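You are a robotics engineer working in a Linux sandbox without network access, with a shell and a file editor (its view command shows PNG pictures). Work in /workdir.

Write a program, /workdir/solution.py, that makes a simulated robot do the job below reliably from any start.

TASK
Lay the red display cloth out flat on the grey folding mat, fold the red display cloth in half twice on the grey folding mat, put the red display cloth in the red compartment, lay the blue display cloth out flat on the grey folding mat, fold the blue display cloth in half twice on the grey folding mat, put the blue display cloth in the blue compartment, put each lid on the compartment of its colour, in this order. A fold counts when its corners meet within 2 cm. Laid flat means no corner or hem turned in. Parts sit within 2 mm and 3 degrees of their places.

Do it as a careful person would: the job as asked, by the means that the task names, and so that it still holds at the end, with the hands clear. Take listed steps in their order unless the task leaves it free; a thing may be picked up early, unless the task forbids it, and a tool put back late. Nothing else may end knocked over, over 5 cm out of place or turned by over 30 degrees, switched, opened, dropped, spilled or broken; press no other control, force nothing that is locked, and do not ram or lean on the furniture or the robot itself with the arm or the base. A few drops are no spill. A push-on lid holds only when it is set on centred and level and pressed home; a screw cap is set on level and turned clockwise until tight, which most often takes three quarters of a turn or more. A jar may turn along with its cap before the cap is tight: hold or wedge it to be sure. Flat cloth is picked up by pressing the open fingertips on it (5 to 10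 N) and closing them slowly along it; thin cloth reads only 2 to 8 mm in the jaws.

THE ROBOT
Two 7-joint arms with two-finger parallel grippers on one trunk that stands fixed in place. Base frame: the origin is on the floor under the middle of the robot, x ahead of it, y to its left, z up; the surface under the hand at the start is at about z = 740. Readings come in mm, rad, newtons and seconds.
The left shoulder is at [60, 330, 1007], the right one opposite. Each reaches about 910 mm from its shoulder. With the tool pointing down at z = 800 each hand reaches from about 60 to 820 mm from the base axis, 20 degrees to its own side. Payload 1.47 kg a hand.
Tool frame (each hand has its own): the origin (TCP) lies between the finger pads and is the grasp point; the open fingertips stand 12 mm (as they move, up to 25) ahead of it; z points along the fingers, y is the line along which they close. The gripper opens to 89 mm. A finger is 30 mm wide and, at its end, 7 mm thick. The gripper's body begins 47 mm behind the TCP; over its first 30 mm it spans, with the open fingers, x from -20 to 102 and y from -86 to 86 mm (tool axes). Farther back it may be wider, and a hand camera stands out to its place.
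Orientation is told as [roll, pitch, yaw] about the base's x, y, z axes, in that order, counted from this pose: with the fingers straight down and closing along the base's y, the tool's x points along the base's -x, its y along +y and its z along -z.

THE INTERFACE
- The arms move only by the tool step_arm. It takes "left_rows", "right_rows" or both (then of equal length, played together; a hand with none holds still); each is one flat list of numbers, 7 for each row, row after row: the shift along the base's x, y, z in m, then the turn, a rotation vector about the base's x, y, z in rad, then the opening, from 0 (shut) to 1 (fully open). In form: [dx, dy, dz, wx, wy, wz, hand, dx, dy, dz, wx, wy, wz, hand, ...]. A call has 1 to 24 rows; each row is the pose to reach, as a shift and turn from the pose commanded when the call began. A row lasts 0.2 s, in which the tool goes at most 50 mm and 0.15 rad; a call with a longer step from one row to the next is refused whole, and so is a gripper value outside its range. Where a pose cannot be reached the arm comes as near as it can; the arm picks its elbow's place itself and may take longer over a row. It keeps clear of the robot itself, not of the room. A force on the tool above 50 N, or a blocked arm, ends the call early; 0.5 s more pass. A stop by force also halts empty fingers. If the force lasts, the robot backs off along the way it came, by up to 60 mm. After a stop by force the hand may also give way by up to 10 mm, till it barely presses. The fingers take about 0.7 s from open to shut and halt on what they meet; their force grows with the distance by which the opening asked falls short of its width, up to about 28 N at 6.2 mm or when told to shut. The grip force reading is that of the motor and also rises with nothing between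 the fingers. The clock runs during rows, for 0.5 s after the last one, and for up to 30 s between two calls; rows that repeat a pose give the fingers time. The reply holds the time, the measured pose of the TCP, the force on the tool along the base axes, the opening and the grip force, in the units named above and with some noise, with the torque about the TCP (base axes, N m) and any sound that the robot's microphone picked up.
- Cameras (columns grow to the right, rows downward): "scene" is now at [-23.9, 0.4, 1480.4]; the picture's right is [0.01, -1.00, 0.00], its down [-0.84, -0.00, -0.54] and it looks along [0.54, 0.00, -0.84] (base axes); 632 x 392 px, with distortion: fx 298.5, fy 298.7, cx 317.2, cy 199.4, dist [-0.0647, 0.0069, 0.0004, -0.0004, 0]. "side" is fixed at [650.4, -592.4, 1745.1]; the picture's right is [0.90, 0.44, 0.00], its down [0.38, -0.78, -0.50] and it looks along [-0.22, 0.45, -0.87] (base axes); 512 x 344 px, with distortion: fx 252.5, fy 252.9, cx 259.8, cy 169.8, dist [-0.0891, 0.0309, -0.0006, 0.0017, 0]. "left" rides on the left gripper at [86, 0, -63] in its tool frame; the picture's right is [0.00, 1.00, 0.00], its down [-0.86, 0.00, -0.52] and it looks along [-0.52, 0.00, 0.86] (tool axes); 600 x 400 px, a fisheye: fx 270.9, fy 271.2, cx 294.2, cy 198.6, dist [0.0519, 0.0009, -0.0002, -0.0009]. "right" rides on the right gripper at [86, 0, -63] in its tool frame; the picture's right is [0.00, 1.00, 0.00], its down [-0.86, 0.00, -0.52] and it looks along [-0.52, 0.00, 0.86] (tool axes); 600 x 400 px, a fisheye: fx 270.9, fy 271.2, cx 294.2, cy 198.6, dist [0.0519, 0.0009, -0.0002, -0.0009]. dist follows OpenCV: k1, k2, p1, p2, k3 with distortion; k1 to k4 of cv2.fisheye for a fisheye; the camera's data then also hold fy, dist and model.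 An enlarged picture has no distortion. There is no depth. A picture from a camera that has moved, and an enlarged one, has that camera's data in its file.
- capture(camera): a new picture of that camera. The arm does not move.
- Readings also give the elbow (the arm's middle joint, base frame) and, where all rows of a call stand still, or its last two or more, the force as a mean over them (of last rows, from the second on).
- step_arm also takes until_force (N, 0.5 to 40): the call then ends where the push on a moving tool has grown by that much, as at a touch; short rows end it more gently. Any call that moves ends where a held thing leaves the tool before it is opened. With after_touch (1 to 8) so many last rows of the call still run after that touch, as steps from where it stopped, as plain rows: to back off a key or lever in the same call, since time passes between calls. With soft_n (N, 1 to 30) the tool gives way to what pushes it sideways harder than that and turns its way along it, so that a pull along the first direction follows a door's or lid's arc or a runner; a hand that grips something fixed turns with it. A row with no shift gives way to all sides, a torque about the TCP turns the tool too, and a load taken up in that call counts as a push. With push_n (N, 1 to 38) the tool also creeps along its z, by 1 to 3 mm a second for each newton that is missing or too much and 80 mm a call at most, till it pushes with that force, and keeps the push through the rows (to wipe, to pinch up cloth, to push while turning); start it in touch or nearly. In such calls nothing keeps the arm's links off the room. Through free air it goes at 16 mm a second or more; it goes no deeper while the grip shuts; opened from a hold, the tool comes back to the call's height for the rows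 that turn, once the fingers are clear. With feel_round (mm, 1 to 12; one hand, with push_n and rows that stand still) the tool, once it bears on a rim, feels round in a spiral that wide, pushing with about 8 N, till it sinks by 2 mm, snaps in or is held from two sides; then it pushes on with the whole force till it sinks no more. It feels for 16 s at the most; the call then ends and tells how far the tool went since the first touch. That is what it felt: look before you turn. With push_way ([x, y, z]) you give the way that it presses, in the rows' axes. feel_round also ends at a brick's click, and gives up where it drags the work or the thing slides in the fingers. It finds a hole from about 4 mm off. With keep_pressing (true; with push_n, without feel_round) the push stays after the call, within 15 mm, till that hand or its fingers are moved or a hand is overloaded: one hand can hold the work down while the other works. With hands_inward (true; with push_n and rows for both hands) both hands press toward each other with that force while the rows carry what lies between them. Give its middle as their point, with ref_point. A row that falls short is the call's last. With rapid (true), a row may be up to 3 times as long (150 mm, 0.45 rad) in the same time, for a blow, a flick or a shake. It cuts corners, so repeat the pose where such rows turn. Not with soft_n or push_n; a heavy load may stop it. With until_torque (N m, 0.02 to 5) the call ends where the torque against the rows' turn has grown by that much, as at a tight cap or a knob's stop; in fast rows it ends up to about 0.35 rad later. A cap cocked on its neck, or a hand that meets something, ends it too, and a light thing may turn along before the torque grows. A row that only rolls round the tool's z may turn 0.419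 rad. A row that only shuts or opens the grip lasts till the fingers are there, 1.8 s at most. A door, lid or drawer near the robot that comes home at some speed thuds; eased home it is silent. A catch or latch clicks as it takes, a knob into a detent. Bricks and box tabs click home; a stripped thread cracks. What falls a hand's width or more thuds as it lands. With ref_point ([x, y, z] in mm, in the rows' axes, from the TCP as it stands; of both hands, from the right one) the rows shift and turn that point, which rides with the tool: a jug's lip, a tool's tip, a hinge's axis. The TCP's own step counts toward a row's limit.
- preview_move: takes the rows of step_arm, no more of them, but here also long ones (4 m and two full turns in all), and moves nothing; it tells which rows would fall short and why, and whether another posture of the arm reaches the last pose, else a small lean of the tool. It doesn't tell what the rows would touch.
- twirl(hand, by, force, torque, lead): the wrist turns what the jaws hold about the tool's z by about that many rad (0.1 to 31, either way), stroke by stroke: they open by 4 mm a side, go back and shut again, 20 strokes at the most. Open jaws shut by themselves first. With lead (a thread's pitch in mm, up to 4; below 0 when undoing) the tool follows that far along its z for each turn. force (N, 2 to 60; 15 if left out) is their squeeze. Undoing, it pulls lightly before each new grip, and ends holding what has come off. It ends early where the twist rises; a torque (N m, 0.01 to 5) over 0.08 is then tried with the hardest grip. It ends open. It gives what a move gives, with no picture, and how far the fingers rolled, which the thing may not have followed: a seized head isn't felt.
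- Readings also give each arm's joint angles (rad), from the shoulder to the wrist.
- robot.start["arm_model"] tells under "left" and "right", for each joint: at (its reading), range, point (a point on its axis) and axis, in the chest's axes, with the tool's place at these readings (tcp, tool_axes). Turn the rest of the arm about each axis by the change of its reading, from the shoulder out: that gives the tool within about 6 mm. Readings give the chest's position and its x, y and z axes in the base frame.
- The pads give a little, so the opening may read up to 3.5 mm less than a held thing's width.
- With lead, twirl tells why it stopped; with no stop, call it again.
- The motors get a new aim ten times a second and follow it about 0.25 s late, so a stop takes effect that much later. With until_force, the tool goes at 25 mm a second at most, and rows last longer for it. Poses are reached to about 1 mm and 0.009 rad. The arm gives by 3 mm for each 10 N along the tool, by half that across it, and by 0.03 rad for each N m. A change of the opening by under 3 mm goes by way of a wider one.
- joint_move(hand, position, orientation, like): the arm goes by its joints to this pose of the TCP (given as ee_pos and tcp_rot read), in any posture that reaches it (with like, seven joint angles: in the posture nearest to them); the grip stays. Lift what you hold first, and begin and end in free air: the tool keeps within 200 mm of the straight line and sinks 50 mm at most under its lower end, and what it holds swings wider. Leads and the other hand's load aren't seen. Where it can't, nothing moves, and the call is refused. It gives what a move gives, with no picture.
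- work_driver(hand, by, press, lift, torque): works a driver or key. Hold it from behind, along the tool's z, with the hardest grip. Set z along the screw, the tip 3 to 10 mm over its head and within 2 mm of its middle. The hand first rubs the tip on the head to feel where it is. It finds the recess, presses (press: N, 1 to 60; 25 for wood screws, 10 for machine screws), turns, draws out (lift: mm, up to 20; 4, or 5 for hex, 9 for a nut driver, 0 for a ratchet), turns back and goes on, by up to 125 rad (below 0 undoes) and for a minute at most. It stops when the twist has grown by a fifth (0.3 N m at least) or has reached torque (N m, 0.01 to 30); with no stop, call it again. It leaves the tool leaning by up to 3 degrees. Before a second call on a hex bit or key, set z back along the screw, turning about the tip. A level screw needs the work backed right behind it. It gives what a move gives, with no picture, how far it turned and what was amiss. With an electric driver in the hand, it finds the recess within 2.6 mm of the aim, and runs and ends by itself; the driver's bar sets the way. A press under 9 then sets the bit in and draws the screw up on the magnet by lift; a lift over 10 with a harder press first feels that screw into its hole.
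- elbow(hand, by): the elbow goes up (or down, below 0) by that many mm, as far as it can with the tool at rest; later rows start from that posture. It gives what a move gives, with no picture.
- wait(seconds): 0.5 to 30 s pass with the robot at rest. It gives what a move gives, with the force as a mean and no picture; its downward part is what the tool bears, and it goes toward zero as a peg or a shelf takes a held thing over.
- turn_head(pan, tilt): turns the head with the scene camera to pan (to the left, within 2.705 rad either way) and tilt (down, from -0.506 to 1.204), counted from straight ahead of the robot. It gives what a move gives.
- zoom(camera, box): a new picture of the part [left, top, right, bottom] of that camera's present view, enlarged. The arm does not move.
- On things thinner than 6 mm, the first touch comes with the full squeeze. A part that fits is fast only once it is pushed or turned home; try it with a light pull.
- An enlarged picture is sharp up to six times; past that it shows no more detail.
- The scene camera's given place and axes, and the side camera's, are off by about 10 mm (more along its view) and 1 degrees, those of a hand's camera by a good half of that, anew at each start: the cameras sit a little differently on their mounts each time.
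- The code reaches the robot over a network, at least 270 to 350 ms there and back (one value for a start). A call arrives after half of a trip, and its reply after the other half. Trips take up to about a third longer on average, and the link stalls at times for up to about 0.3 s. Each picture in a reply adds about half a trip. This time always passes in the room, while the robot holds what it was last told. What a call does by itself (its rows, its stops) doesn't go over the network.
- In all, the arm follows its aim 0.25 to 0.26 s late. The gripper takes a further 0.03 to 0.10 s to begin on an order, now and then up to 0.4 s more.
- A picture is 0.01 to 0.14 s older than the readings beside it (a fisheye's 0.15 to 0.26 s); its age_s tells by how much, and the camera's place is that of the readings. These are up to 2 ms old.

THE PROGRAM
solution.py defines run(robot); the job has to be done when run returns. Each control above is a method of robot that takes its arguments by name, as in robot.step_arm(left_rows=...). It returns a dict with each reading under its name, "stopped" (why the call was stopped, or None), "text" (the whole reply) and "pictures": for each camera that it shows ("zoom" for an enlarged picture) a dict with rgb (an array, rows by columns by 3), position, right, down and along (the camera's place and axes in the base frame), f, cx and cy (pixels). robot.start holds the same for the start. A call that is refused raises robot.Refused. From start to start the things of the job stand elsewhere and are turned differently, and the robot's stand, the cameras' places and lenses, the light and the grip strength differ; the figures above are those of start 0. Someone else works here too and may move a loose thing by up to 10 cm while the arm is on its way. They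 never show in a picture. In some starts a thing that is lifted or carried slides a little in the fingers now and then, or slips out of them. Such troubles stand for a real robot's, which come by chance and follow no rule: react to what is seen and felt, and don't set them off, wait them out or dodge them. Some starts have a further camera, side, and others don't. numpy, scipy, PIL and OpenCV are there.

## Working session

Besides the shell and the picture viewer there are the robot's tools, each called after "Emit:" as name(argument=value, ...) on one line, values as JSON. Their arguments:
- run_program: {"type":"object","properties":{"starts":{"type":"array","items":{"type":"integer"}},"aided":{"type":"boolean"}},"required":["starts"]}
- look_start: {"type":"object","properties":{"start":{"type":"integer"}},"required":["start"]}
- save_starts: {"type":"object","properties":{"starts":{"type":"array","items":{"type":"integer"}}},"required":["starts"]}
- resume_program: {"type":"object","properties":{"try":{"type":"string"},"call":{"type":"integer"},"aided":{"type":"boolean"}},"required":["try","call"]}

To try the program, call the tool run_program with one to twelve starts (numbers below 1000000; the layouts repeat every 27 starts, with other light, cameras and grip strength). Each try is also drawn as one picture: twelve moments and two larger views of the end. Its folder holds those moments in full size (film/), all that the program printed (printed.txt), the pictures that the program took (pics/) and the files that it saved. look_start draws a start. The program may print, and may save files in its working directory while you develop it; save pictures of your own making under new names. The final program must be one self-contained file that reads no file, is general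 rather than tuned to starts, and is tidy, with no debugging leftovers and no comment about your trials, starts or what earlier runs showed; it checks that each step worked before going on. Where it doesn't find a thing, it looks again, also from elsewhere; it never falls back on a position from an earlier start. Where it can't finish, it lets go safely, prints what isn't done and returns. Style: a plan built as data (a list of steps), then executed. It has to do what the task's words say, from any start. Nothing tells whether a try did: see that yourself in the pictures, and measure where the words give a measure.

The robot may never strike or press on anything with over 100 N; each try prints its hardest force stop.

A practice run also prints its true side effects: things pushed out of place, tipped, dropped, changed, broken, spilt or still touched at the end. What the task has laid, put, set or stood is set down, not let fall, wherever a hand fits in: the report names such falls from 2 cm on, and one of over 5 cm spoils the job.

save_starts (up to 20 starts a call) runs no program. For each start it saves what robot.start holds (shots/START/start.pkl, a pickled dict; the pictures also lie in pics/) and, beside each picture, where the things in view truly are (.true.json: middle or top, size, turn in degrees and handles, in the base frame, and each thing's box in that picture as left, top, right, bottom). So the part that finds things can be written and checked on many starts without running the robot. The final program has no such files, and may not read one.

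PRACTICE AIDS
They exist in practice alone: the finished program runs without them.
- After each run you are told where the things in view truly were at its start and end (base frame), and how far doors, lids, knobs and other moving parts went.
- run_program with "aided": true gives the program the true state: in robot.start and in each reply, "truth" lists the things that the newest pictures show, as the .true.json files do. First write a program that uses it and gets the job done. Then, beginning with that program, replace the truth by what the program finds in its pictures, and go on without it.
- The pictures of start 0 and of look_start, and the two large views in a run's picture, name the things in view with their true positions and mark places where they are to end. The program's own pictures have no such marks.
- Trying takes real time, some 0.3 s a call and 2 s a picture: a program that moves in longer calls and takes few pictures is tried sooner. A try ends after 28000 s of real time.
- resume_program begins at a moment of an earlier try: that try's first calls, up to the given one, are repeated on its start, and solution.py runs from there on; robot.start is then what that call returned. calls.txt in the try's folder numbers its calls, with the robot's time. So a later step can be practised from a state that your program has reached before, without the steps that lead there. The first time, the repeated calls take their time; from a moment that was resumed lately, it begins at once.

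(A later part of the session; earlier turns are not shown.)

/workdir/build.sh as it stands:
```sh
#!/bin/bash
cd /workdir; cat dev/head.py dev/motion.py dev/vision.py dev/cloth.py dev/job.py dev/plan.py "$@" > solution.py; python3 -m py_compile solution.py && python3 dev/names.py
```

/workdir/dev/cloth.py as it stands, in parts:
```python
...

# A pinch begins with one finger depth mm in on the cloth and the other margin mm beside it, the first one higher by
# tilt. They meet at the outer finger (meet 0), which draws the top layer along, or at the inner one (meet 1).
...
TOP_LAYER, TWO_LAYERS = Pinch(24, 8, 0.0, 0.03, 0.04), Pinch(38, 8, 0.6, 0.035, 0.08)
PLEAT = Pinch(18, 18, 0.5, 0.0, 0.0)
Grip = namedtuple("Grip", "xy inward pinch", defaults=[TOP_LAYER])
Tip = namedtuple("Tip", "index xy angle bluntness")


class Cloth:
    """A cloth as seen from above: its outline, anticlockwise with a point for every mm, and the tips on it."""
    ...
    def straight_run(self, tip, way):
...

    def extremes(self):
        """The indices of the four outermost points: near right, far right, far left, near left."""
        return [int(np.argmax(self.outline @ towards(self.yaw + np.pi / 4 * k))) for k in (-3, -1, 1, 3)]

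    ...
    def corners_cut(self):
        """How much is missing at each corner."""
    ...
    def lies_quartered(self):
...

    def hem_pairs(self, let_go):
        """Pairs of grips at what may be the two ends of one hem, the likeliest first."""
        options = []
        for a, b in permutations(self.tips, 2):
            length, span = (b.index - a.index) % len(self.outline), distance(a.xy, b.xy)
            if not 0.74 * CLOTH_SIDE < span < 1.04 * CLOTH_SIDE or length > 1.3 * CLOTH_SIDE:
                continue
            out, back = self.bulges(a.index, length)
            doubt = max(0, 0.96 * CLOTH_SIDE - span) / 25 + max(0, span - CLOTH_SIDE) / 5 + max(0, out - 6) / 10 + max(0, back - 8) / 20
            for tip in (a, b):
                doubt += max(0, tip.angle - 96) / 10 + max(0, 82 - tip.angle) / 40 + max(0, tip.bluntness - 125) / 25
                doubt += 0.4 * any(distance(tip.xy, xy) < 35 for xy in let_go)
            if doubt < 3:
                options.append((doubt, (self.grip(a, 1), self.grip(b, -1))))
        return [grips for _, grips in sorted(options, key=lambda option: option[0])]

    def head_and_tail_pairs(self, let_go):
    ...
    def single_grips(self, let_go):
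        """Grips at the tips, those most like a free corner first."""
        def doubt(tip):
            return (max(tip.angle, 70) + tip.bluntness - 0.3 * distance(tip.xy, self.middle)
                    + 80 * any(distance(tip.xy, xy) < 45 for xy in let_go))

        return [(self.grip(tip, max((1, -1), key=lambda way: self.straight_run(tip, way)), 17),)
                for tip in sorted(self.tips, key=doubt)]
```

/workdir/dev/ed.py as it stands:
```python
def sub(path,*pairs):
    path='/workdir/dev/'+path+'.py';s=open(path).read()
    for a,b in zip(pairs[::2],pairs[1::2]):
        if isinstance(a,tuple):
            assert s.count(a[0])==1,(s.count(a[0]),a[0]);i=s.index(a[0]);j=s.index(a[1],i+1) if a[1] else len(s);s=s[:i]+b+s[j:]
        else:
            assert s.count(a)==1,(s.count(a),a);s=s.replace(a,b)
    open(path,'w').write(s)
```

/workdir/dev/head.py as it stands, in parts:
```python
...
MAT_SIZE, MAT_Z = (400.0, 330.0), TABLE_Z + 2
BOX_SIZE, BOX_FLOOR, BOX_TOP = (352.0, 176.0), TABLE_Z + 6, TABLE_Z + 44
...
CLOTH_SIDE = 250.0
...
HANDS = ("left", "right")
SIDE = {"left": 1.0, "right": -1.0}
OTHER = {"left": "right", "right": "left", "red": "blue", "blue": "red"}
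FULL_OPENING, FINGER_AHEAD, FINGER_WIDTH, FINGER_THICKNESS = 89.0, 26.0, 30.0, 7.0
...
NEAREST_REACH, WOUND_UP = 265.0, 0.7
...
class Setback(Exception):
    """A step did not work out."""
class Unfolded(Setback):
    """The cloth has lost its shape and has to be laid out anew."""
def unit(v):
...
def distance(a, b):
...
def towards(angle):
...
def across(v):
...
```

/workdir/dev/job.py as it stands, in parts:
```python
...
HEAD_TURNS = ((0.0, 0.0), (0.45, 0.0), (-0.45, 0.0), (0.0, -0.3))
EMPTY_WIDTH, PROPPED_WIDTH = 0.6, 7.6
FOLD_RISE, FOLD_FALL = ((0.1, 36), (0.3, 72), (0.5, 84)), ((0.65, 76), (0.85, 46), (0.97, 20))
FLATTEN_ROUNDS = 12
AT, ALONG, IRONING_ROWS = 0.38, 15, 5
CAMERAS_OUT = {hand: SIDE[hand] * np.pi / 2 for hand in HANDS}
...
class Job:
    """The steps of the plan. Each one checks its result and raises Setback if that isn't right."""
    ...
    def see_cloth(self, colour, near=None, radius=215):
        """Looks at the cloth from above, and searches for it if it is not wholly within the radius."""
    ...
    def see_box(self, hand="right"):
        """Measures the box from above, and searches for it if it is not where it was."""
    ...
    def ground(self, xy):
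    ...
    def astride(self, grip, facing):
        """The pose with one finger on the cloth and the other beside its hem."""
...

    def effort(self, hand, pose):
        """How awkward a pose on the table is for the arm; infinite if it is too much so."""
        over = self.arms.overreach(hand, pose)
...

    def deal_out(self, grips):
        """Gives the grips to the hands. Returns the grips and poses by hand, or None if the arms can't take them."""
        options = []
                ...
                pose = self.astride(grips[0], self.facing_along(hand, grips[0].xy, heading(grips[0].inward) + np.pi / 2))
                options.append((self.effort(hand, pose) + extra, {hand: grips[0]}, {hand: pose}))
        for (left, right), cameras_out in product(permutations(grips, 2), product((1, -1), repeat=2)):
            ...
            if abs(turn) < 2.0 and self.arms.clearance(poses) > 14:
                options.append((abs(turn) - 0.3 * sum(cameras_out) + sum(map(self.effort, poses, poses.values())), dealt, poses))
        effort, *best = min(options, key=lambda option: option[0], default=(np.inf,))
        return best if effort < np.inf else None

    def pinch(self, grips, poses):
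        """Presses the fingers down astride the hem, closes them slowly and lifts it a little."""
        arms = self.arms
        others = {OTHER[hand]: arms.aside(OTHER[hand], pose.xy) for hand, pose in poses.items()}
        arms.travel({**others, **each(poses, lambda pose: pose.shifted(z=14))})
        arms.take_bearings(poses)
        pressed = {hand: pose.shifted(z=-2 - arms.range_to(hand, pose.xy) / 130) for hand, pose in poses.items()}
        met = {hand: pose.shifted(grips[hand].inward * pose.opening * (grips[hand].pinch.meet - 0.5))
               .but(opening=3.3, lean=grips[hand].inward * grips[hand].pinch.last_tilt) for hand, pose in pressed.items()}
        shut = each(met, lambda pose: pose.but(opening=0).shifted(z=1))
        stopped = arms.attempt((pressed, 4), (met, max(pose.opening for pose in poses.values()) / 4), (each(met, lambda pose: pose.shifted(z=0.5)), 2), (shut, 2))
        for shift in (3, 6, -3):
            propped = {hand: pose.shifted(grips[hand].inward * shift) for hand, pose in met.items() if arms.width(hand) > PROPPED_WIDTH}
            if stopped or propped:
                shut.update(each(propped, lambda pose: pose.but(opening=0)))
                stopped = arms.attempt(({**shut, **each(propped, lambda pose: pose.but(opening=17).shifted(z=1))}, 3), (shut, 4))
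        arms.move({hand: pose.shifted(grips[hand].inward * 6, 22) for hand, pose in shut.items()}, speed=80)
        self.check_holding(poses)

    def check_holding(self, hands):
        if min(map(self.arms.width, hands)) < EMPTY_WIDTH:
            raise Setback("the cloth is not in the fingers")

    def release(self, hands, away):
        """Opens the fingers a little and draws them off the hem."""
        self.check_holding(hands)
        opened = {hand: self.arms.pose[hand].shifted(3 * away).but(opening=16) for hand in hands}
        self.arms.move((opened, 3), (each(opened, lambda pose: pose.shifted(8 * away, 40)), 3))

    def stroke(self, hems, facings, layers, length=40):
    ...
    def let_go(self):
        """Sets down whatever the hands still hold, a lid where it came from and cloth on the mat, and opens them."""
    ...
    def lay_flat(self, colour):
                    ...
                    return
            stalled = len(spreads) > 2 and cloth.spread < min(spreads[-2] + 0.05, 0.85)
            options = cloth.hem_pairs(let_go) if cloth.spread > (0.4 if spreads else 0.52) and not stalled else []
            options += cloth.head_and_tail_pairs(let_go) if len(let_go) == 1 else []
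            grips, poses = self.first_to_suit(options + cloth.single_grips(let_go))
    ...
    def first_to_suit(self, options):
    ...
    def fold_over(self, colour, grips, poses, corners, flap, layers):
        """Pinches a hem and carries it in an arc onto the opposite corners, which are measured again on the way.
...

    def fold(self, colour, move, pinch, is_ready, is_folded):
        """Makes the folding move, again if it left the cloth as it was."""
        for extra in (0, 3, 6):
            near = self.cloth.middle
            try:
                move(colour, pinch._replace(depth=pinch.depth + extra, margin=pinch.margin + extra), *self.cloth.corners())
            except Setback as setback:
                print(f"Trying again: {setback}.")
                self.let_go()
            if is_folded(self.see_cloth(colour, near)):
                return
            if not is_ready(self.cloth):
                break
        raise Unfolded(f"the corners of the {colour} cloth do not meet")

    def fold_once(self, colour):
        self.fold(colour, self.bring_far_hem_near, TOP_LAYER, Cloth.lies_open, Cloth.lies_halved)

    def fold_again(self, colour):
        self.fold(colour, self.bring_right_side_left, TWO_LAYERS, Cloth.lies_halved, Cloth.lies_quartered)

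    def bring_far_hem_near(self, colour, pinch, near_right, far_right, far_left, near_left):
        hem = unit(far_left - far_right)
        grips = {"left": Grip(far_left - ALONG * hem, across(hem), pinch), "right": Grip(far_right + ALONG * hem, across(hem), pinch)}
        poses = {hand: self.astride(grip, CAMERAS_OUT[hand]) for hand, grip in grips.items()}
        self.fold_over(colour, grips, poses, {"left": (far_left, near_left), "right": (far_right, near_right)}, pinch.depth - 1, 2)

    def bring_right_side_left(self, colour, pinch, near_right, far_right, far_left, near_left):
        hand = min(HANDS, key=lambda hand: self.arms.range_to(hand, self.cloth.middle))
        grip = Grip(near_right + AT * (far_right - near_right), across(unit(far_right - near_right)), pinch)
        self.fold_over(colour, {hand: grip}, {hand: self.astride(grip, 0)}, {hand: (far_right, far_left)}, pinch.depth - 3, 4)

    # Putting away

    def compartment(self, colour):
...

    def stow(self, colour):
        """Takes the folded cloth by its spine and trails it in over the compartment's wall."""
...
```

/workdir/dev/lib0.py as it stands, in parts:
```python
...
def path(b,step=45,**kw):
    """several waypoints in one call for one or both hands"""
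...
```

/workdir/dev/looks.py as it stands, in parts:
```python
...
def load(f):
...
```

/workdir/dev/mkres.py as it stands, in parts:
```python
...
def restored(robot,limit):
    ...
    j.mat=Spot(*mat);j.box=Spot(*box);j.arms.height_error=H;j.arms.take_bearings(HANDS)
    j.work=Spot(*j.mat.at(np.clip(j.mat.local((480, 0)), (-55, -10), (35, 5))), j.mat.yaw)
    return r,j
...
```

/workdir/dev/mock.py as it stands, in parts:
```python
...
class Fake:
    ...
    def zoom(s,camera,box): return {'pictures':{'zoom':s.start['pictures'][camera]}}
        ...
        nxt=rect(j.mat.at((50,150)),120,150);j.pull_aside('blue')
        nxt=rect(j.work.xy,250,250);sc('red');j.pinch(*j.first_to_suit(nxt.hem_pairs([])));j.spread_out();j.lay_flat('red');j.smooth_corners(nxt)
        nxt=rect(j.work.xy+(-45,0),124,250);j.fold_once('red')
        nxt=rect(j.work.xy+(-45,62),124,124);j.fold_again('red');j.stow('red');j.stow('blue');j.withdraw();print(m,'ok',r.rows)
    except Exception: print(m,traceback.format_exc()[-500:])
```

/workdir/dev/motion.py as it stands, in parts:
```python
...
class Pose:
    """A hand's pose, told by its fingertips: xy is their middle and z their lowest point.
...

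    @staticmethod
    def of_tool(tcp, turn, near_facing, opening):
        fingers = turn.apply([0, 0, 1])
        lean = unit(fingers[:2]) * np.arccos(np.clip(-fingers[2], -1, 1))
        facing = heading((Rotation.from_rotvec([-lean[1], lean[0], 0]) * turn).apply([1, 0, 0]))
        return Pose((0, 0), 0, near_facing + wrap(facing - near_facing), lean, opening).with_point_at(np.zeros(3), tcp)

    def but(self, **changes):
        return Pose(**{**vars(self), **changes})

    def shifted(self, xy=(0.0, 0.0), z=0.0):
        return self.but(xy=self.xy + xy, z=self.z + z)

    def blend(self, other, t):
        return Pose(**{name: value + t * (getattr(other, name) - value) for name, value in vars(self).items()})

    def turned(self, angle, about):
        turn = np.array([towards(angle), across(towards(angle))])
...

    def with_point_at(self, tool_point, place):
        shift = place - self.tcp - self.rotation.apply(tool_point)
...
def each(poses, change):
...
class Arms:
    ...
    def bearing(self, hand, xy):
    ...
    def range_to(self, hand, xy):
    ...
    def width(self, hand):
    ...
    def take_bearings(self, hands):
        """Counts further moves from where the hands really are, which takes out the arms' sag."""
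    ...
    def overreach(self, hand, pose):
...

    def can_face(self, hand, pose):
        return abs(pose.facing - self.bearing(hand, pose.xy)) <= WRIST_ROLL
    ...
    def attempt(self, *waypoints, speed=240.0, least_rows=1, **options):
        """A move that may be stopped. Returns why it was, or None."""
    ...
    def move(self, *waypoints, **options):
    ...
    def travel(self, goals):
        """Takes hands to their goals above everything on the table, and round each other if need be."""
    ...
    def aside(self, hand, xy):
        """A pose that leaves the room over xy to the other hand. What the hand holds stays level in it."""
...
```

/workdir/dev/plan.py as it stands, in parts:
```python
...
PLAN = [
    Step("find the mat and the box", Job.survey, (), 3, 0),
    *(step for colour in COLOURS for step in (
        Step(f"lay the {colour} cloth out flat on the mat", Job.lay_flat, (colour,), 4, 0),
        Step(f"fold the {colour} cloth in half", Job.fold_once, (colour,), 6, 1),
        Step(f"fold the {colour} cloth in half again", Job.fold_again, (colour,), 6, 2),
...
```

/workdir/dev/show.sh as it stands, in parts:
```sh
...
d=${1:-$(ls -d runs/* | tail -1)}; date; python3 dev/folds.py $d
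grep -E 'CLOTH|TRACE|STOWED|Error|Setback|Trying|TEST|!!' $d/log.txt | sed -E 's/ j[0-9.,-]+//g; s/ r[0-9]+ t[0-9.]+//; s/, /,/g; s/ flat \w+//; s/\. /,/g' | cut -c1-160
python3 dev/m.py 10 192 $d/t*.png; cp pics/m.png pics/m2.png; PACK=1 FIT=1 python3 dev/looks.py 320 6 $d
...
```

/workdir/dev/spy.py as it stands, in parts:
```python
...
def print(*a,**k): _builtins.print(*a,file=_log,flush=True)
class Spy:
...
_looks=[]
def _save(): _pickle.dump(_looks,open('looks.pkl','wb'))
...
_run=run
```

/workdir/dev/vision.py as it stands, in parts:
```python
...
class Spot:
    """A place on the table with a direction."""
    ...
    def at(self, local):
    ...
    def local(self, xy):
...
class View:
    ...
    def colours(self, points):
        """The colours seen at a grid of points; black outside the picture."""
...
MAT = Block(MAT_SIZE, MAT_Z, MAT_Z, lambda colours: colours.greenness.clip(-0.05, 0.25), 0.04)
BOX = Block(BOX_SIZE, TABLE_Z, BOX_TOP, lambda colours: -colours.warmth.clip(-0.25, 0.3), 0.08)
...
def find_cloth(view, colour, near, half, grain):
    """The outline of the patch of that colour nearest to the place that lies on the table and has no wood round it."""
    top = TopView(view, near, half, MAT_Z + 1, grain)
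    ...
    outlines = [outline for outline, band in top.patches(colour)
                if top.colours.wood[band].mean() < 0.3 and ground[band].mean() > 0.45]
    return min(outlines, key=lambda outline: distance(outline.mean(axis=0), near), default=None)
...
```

View /workdir/pics/m.png

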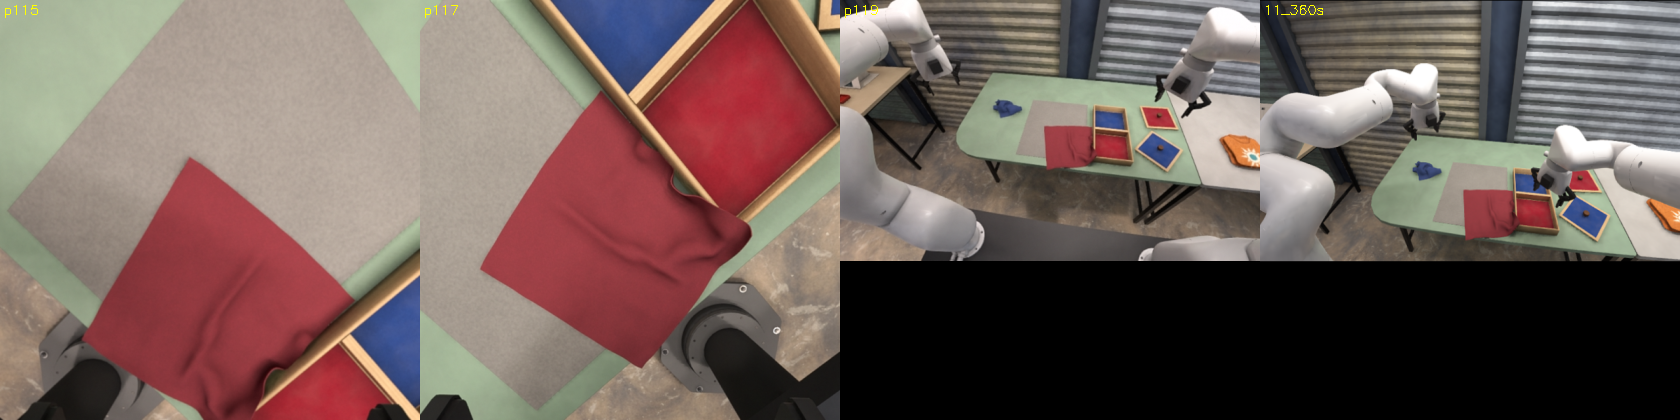

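```bash
cd /workdir; grep -hE '^#(229|230|231|232) ' runs/023_start22/log.txt | sed -E 's/ r[0-9]+ t[0-9.]+//; s/\| R [^!]*//' | cut -c1-420; python3 - <<'EOF'
import pickle
for l in pickle.load(open('/workdir/runs/023_start22/looks.pkl','rb')):
    if 225<l['n']<230: print(l['grips'],l['truth']['own_corners'])
EOF
grep -hE 'lid' runs/023_start2[03]/log.txt | grep -E 'Could|!!.*left the' | cut -c1-250
```

```text
#229 pinch<lay_flat  | L n9 [296.3,172.6,781.6] F[1,0,0] w32.2 g0 j-0.5,-0.1,0.4,0.1 
#230 pinch<lay_flat  | L n16 [292.9,170.2,766.2] F[1,0,0] w32.2 g0 j-0.5,-0.1,0.4,0.1 !! stops so far: 1,the hardest at 50 N / stopped in row 5 (left hand): the force on the tool passed its limit at 50 N (the readings are from after the stop); the commanded pose is now the measured one
#231 pinch<lay_flat  | L n7 [294.2,170.2,766.5] F[0,0,0] w10.8 g0 j-0.5,-0.1,0.4,0.1 !! stops so far: 2,the hardest at 50 N / stopped in row 2 (left hand): the force on the tool passed its limit at 50 N (the readings are from after the stop); the commanded pose is now the measured one
#232 pinch<lay_flat  | L n7 [299.8,179.5,765.9] F[0,0,2] w12.7 g0 j-0.5,-0.1,0.4,0.0 !! stops so far: 2,the hardest at 50 N / stopped in row 4 (right hand): the held thing left the tool; the commanded pose is now the measured one
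{'left': (array([298.31234678, 176.25718651]), array([-0.53664249, -0.84380972])), 'right': (array([ 437.86998553, -124.99551644]), array([-0.88034935, -0.47432585]))} [[446.0, -138.0, 745.0], [470.0, 32.0, 760.0], [297.0, 176.0, 770.0], [479.0, 43.0, 748.0]]
Could not put the blue lid on the blue compartment: the blue lid has moved.
#297 carry_lid<seat_lid  r1603 t853.8 | R n17 [699.5,-457.2,858.9] F[0,0,0] w0.0 g17 j-0.2,0.1,1.1,0.0 !! stopped in row 7 (right hand): the held thing left the tool; the commanded pose is now the measured one
Could not put the red lid on the red compartment: the red lid was not carried: stopped in row 7 (right hand): the held thing left the tool; the commanded pose is now the measured one.
```

```bash
cd /workdir; cp dev/job.py dev/job_023.py; cd dev; python3 - <<'EOF'
from ed import sub
sub('vision',"if top.colours.wood[band].mean() < 0.3 and ground[band].mean() > 0.45]","if top.colours.wood[band].mean() < 0.55 and ground[band].mean() > 0.33]",
 "and has no wood round it.","and is not framed by wood.")
sub('motion','''    def can_face(self''','''    def rock(self, hand, poses):
        """The least lean about the fingers' closing line, which keeps both tips down, that puts the poses within reach."""
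        way = towards(poses[0].facing) * np.sign(np.cos(poses[0].facing - self.bearing(hand, poses[0].xy)))
        for angle in np.arange(0, 0.31, 0.02):
            if all(self.overreach(hand, pose.but(lean=pose.lean + angle * way)) < -3 for pose in poses):
                return angle * way
        return None

    def can_face(self''',
 ('    def turned(self','    def with_point_at'),'')
sub('cloth',('# A pinch begins','Grip = named'),'''# A pinch begins with one finger depth mm in from the grip's point and the other margin mm out from it, the first one
# higher by tilt. They meet at the outer finger (meet 0), which draws the top layer along, or at the inner one (meet 1).
Pinch = namedtuple("Pinch", "depth margin meet tilt last_tilt")
HEM, PLEAT = Pinch(24, 8, 0.0, 0.03, 0.04), Pinch(19, 19, 0.5, 0.0, 0.0)
ONE_LAYER, TWO_LAYERS, FOUR_LAYERS = HEM, Pinch(40, 8, 0.85, 0.035, 0.08), Pinch(52, 6, 0.8, 0.06, 0.08)
''','defaults=[TOP_LAYER]','defaults=[HEM]',
'''    def extremes(self):''','''    def edge_grip(self, xy, inward, pinch):
        """A grip where a finger that comes in along the line through xy meets the cloth."""
        in_line = self.outline[np.abs((self.outline - xy) @ across(inward)) < FINGER_WIDTH / 2]
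        return Grip(xy + inward * ((in_line - xy) @ inward).min(), inward, pinch)

    def side_grip(self, side, along, pinch=HEM):
        """A grip on a side of the cloth, so far from its first corner (or back from its second one, below zero)."""
        first, second = np.roll(self.corners(), -side, axis=0)[:2]
        hem = unit(second - first)
        return self.edge_grip((first if along > 0 else second) + along * hem, across(hem), pinch)

    def extremes(self):''',
'''Tip = namedtuple("Tip", "index xy angle bluntness")
''','''Tip = namedtuple("Tip", "index xy angle bluntness")
RIGHT, FAR, LEFT, NEAR = range(4)
''',
'''    def hem_pairs(self, let_go):''','''    def side_pairs(self):
        """Grips for a cloth that lies open. Taken by its far side it is turned over, so tucked-under corners come on top."""
        along = 15 + 1.4 * np.maximum(self.corners_cut() - 4, 0)
        return [(self.side_grip(side, along[side]), self.side_grip(side, -along[side - 3])) for side in (FAR, NEAR, LEFT)]

    def triangle_pairs(self, let_go, pleat):
        """Grips for a cloth that was held by opposite corners: one of these, and the upper of the two at the apex."""
        ends = [min(self.tips, key=lambda tip: distance(tip.xy, xy)) for xy in let_go]
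        base = unit(ends[1].xy - ends[0].xy)
        apex = max(self.tips, key=lambda tip: abs((tip.xy - ends[0].xy) @ across(base)))
        if distance(ends[0].xy, ends[1].xy) < 1.2 * CLOTH_SIDE or apex.angle > 125 or abs((apex.xy - ends[0].xy) @ across(base)) < 95:
            return []
        pairs = []
        for end in ends:
            way = 1 if (apex.index - end.index) % len(self.outline) < len(self.outline) / 2 else -1
            top = Grip(apex.xy + 36 * unit(self.middle - apex.xy), base, PLEAT) if pleat else self.grip(apex, -way)
            pairs.append((self.grip(end, way, 22), top))
        return pairs

    def hem_pairs(self, let_go):''',
'''            if doubt < 3:
                options.append((doubt, (self.grip(a, 1), self.grip(b, -1))))
''','''            if doubt < 3:
                options += [(doubt + 0.8 * (first == second), (self.grip(a, first), self.grip(b, second)))
                            for first, second in ((1, -1), (1, 1), (-1, -1))]
''',
('''        return [(self.grip(tip, max((1, -1)''',None),'''        return [(self.grip(tip, pick((1, -1), key=lambda way: (self.straight_run(tip, way), way)), along),)
                for along, pick in ((17, max), (17, min), (55, max)) for tip in sorted(self.tips, key=doubt)]
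''')
sub('job','AT, ALONG, IRONING_ROWS = 0.38, 15, 5','AT, ALONG, IRONING_ROWS, STOW_AT = 48, 15, 5, 0',
'(-55, -10), (35, 5)','(-46, -12), (35, 5)',
('    def effort(self','    def deal_out'),'''    @staticmethod
    def closed(grip, pose):
        """The pose in which the fingers meet that began astride the grip."""
        return pose.shifted(grip.inward * pose.opening * (grip.pinch.meet - 0.5)).but(opening=3.3, lean=grip.inward * grip.pinch.last_tilt)

    def effort(self, hand, grip, pose):
        """How awkward a pinch is for the arm; infinite if it is too much so, or if the box or the mat's edge is in the way."""
        rock = self.arms.rock(hand, [pose, self.closed(grip, pose)])
        room = 20 + 25 * np.abs(self.box.axes @ grip.inward)
        off_mat = (np.abs(self.mat.local(grip.xy + grip.pinch.depth * grip.inward)) - MAT.size / 2).max()
        fits = (rock is not None and self.arms.range_to(hand, pose.xy) > NEAREST_REACH and self.arms.can_face(hand, pose)
                and (np.abs(self.box.local(pose.xy)) > BOX.size / 2 + room).any() and not 0 < off_mat < 24)
        return 6 * np.linalg.norm(rock) if fits else np.inf

''',
'self.effort(hand, pose) + extra','self.effort(hand, grips[0], pose) + extra',
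'''                options.append((abs(turn) - 0.3 * sum(cameras_out) + sum(map(self.effort, poses, poses.values())), dealt, poses))
''','''                effort = sum(self.effort(hand, dealt[hand], poses[hand]) for hand in HANDS)
                options.append((effort + abs(turn) - 0.3 * sum(cameras_out), dealt, poses))
''',
('    def pinch(self','    def check_holding'),'''    def pinch(self, grips, poses):
        """Presses the fingers down astride the hem, closes them slowly and lifts it a little."""
        arms = self.arms
        above, pressed, met = {}, {}, {}
        for hand, pose in poses.items():
            stages = [pose, pose, self.closed(grips[hand], pose)]
            rock = arms.rock(hand, stages)
            if rock is None:
                raise Unfolded("the cloth lies out of reach")
            press = -2 - arms.range_to(hand, pose.xy) / 130
            above[hand], pressed[hand], met[hand] = (stage.but(lean=stage.lean + rock).shifted(30 * rock, z)
                                                     for stage, z in zip(stages, (20, press, press)))
        arms.travel({**{OTHER[hand]: arms.aside(OTHER[hand], pose.xy) for hand, pose in poses.items()}, **above})
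        arms.take_bearings(poses)
        shut = each(met, lambda pose: pose.but(opening=0).shifted(z=1))
        stopped = arms.attempt((pressed, 5), (met, max(pose.opening for pose in poses.values()) / 4),
                               (each(met, lambda pose: pose.shifted(z=0.5)), 2), (shut, 2))
        for shift in (3, 6, -3):
            propped = {hand: pose.shifted(grips[hand].inward * shift) for hand, pose in met.items()
                       if arms.width(hand) > PROPPED_WIDTH and grips[hand].pinch.meet == 0}
            if stopped or propped:
                shut.update(each(propped, lambda pose: pose.but(opening=0)))
                stopped = arms.attempt(({**shut, **each(propped, lambda pose: pose.but(opening=17).shifted(z=1))}, 3), (shut, 4))
        raised = {hand: pose.shifted(grips[hand].inward * 6, 24) for hand, pose in shut.items()}
        if arms.attempt(raised, speed=80):
            arms.move(raised, least_rows=2)
        self.check_holding(poses)

''',
'PROPPED_WIDTH = 0.6, 7.6','PROPPED_WIDTH = 0.6, 6.8',
'''            options = cloth.hem_pairs(let_go) if cloth.spread > (0.4 if spreads else 0.52) and not stalled else []
''','''            options = cloth.side_pairs() if cloth.spread > 0.93 else []
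            options += cloth.triangle_pairs(let_go, len(spreads) != 2) if 0 < len(spreads) < 4 and len(let_go) == 2 and cloth.spread < 0.55 else []
            options += cloth.hem_pairs(let_go) if cloth.spread > (0.4 if spreads else 0.52) and not stalled else []
''',
('    def fold(self','    # Putting away'),'''    def fold(self, colour, move, pinch, is_ready, is_folded):
        """Makes the folding move, again if it left the cloth as it was."""
        for extra in (0, 3, 6):
            near = self.cloth.middle
            try:
                move(colour, pinch._replace(depth=pinch.depth + extra, margin=pinch.margin + extra), *self.cloth.corners())
            except Setback as setback:
                print(f"Trying again: {setback}.")
                self.let_go()
            if is_folded(self.see_cloth(colour, near)):
                return
            if not is_ready(self.cloth):
                break
        raise Unfolded(f"the corners of the {colour} cloth do not meet")

    def fold_once(self, colour):
        self.fold(colour, self.bring_near_hem_far, ONE_LAYER, Cloth.lies_open, Cloth.lies_halved)

    def fold_again(self, colour):
        self.fold(colour, self.bring_left_side_right, TWO_LAYERS, Cloth.lies_halved, Cloth.lies_quartered)

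    def bring_near_hem_far(self, colour, pinch, near_right, far_right, far_left, near_left):
        grips = {hand: self.cloth.side_grip(NEAR, SIDE[hand] * ALONG, pinch) for hand in HANDS}
        poses = {hand: self.astride(grip, CAMERAS_OUT[hand]) for hand, grip in grips.items()}
        self.fold_over(colour, grips, poses, {"left": (near_left, far_left), "right": (near_right, far_right)}, pinch.depth - 3, 2)

    def bring_left_side_right(self, colour, pinch, near_right, far_right, far_left, near_left):
        hand = min(HANDS, key=lambda hand: self.arms.range_to(hand, self.cloth.middle))
        grip = self.cloth.side_grip(LEFT, AT, pinch)
        self.fold_over(colour, {hand: grip}, {hand: self.astride(grip, 0)}, {hand: (far_left, far_right)}, pinch.depth, 4)

''',
('    def stow(self','    # Lids'),'''    def carry_packet(self, goal, floor, check=lambda: True):
        """Takes the folded cloth by all its layers at the open corner and lays it down, trailing, round the goal."""
        arms, hand, corners = self.arms, "right", self.cloth.corners()
        packet = Spot(*corners.mean(axis=0), self.cloth.yaw)
        grip = (self.cloth.side_grip(RIGHT, -STOW_AT, FOUR_LAYERS) if STOW_AT else
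                self.cloth.edge_grip(corners[1], unit(corners[3] - corners[1]), FOUR_LAYERS))
        hold = grip.xy + (grip.pinch.depth - 8) * grip.inward
        length = ((corners - hold) @ grip.inward).max()
        self.pinch({hand: grip}, {hand: self.astride(grip, 0.5)})
        held = arms.pose[hand].but(lean=(0, 0))
        end, back = goal.at(packet.local(hold)), packet.axes @ grip.inward @ goal.axes

        def over(behind, height):
            return {hand: Pose(end + behind * back, floor + height, held.facing + goal.yaw - packet.yaw)}

        arms.move({hand: held.shifted(0.5 * length * grip.inward, 0.6 * length)},
                  {hand: held.shifted(0.8 * length * grip.inward, length + 10)}, over(length + 50, length + 25), speed=120)
        if not check():
            raise Setback("the box has moved")
        self.check_holding([hand])
        arms.move(over(0.75 * length, length + 5), over(0.4 * length, 0.7 * length), over(0.05 * length, 0.35 * length), over(0, 10), speed=100)
        self.check_holding([hand])
        opened = arms.pose[hand].but(opening=30)
        arms.move(({hand: opened}, 4), ({hand: opened.shifted(-4 * back, 55)}, 3))

    def stow(self, colour):
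        self.see_box()
        if not self.see_cloth(colour, self.cloth.middle, 130).lies_quartered():
            raise Unfolded(f"the {colour} cloth is no longer folded")
        self.carry_packet(self.compartment(colour), BOX_FLOOR, self.box_stands)
        self.cloth_outline.pop(colour)
        self.see_box()

''')
EOF
cd ..; python3 - <<'EOF'
import re
s=open('dev/mock.py').read()
s=s.replace("(-55, -10), (35, 5)","(-46, -12), (35, 5)").replace("j.work.xy+(-45,0)","j.work.xy+(62,0)").replace("j.work.xy+(-45,62)","j.work.xy+(62,-62)").replace("j.pinch(*j.first_to_suit(nxt.hem_pairs([])))","g=j.first_to_suit(nxt.side_pairs());print(g[0]['right'].xy.round(),end='');nxt.single_grips([]);nxt.hem_pairs([]);j.pinch(*g)")
s=s.replace("j.stow('red');j.stow('blue')","STOW_AT=0;j.stow('red');j.stow('blue');STOW_AT=40;j.stow('red');j.stow('blue')")
open('dev/mock.py','w').write(s)
EOF
sed -i 's/(-55, -10), (35, 5)/(-46, -12), (35, 5)/' dev/mkres.py; python3 dev/mock.py
cat > dev/t5.py <<'EOF'
import sys;sys.path.insert(0,'/workdir/dev');from mock import *
for d,ns in(('17',(49,67,91,111,142,172)),('22',(50,67,86,123,164)),('11',(103,251)),('27',(259,279))):
    for l in pickle.load(open(f'/workdir/runs/023_start{d}/looks.pkl','rb')):
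        if l['n'] in ns:
            c=Cloth(l['outline']);o=c.outline;P=c.triangle_pairs([o[o[:,1].argmax()],o[o[:,1].argmin()]],True);p=pickle.load(open(f'/workdir/runs/023_start{d}/p%03d.pkl'%l['n'],'rb'))
            j=Job(Fake(0));j.mat=Spot(*p['mat']);j.box=Spot(*p['box']);print(d,l['n'],[j.deal_out(g) is not None for g in P],end='; ')
EOF
python3 dev/t5.py
```

```text
[600. -36.](440, 86) ok 875
[ 605. -169.](490, -64) ok 928
[469. -36.](640, 86) ok 877
[719. -86.](640, 36) ok 861
[ 669. -169.](590, -64) ok 931
[ 600. -219.](440, -114) ok 935
[ 619. -119.](540, -14) ok 929
17 49 [False, True]; 17 67 [True, True]; 17 91 [True, True]; 17 111 [True, True]; 17 142 []; 17 172 [True, True]; 22 50 []; 22 67 [True, True]; 22 86 [False, True]; 22 123 [True, True]; 22 164 [True, True]; 11 103 [True, False]; 11 251 [False, True]; 27 259 [True, True]; 27 279 [True, True]; 
```

```bash
cd /workdir/dev; python3 - <<'EOF'
from ed import sub
sub('cloth','''        return [(self.side_grip(side, along[side]), self.side_grip(side, -along[side - 3])) for side in (FAR, NEAR, LEFT)]
''','''        right, far, left, near = ((self.side_grip(side, along[side]), self.side_grip(side, -along[side - 3])) for side in range(4))
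        round_the_corner = [(right[1], far[1]), (right[1], left[0])]
        return [far, *round_the_corner, near] if along[1:3].max() > 19 else [far, near, *round_the_corner]
''','RIGHT, FAR, LEFT, NEAR = range(4)','RIGHT, LEFT, NEAR = 0, 2, 3')
EOF
cd ..; cat > dev/exp9.py <<'EOF'
DEEP=Pinch(40,8,.85,.03,.05)
V1={'h15':(HEM,15),'h34':(HEM,34),'d20':(DEEP,20),'d36':(DEEP,36)}
V2={'m8':Pinch(40,8,.8,.035,.08),'m10':Pinch(40,8,1.,.035,.08)}
V3={'D8':(Pinch(52,6,.8,.06,.08),0),'S34':(Pinch(43,7,.9,.07,.1),34),'D10':(Pinch(55,6,1.,.06,.08),0),'S52':(Pinch(43,7,.9,.07,.1),52)}
def run(robot):
    r=Spy(robot,1500);k=[r.id,r.id//4,r.id+r.id//4]
    def pick(i,V):
        k[i]+=1;v=list(V)[k[i]%len(V)];_looks[-1]['variant']=v;print('   VARIANT',v);return V[v]
    def once(j,c):
        global ONE_LAYER,ALONG
        ONE_LAYER,ALONG=pick(0,V1);j.fold_once(c)
    def again(j,c):
        global TWO_LAYERS
        TWO_LAYERS=pick(1,V2);j.fold_again(c)
    def peek():
        r.zoom(camera='right',box=[134,60,454,380]);print('   HANG',r.job.arms.width('right'),r.truth[_looks[-1]['colour']+' display cloth']['own_corners']);return True
    def stow(j,c):
        global FOUR_LAYERS,STOW_AT
        for t in range(2):
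            FOUR_LAYERS,STOW_AT=pick(2,V3);j.carry_packet(Spot(*j.work.at((30,-30)),j.work.yaw),MAT_Z,peek)
            if not j.see_cloth(c,j.work.at((30,-30)),130).lies_quartered(): raise Unfolded('trial')
        j.see_box();FOUR_LAYERS,STOW_AT=pick(2,V3);j.carry_packet(j.compartment(c),BOX_FLOOR,peek);j.cloth_outline.pop(c);j.see_box()
        _looks.append(dict(n=r.n,colour=c,outline=j.compartment(c).at(82*np.array([[1,1],[-1,1],[-1,-1],[1,-1]])).repeat(30,0),truth=r.truth[c+' display cloth'],grips={},variant='box'));_save()
    PLAN[:]=[s._replace(action={'fold_once':once,'fold_again':again,'stow':stow}.get(s.action.__name__,getattr(Job,s.action.__name__))) for s in PLAN[:-2]]
    try: _run(r)
    except BaseException: print(_tb.format_exc())
EOF
cat > dev/layers.py <<'EOF'
# per fold: corner offsets of layers 2,3,4 from layer 1 (x,y,z above mat)
import pickle,glob,sys,numpy as np,re,os
from scipy.spatial.distance import pdist
sel={k:[] for k in 'HQS'};out={k:[] for k in 'HQS'}
f=lambda v:'%d,%d,%d'%tuple(v);b=[1,1,0]
for d in sys.argv[2:]:
    try: L=pickle.load(open(d+'/looks.pkl','rb'))
    except: continue
    order=None;stage=0;last={}
    for l in L:
        t=l['truth'];c=np.array(t['own_corners'])-[0,0,742+4*(l.get('variant')=='box')];o=t['lies_open'];p,last=last,l
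        if o>.88: order=[np.argmax(c[:,:2]@v) for v in((1,-1),(-1,-1),(-1,1),(1,1))];stage=1;continue
        if not stage or not p.get('grips'): continue
        c=c[order];tag='%s %s:%d w%s '%(p.get('variant',''),d.split('start')[-1],l['n'],'/'.join('%.1f'%w for w in p.get('widths',{}).values()));Q='%.0f/%.0f'%(pdist(c).max(),pdist(c[:,:2]).max())
        if stage==1: k='H';s='L %s (%d) R %s (%d)'%(f(c[2]-c[3]*b),c[3][2],f(c[1]-c[0]*b),c[0][2]);stage=2 if .44<o<.6 else 0
        else:
            k='QS'[stage>2];s=(q+'>' if stage>2 else '')+Q+' z%d|'%c[0][2]+'|'.join(f(c[i]-c[0]*b) for i in(1,2,3))+(' BOX top%d'%t['top_z'] if l.get('variant')=='box' else '');q=Q
            stage=0 if l.get('variant')=='box' else 2 if o>.44 and stage==2 else 3 if pdist(c).max()<70 else 0
        out[k].append(tag+s);sel[k].append('%s:%d-%d'%(d,l['n'],l['n']))
for k in sys.argv[1]: print('\n'.join(sorted(out[k])))
for k in 'HQS': open('/workdir/pics/sel%s.txt'%k,'w').write(' '.join(sel[k]))
EOF
cat > dev/sum.sh <<'EOF'
#!/bin/bash
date; for d in "$@"; do echo "$(python3 dev/folds.py $d | sed -E 's/[0-9]+://g; s/F0//g; s/\. /./g') || $(grep -E '^(Trying|Could not|\w*Error|Watchdog|\S*Watchdog)' $d/log.txt | sed -E 's/Trying again: /T:/; s/the cloth is not in the fingers/miss/; s/Could not (\w+) the (\w+)[^:]*/\1 \2/; s/a move ended early: stopped in//' | cut -c1-70 | uniq -c | tr -s ' ' | tr '\n' ';')"; done
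EOF
chmod +x dev/sum.sh; python3 dev/mock.py; ./build.sh dev/spy.py dev/exp9.py
```

```text
[600. -36.](440, 86) ok 875
[ 605. -169.](490, -64) ok 928
[469. -36.](640, 86) ok 877
[719. -86.](640, 36) ok 861
[ 669. -169.](590, -64) ok 931
[ 600. -219.](440, -114) ok 935
[ 619. -119.](540, -14) ok 929
```

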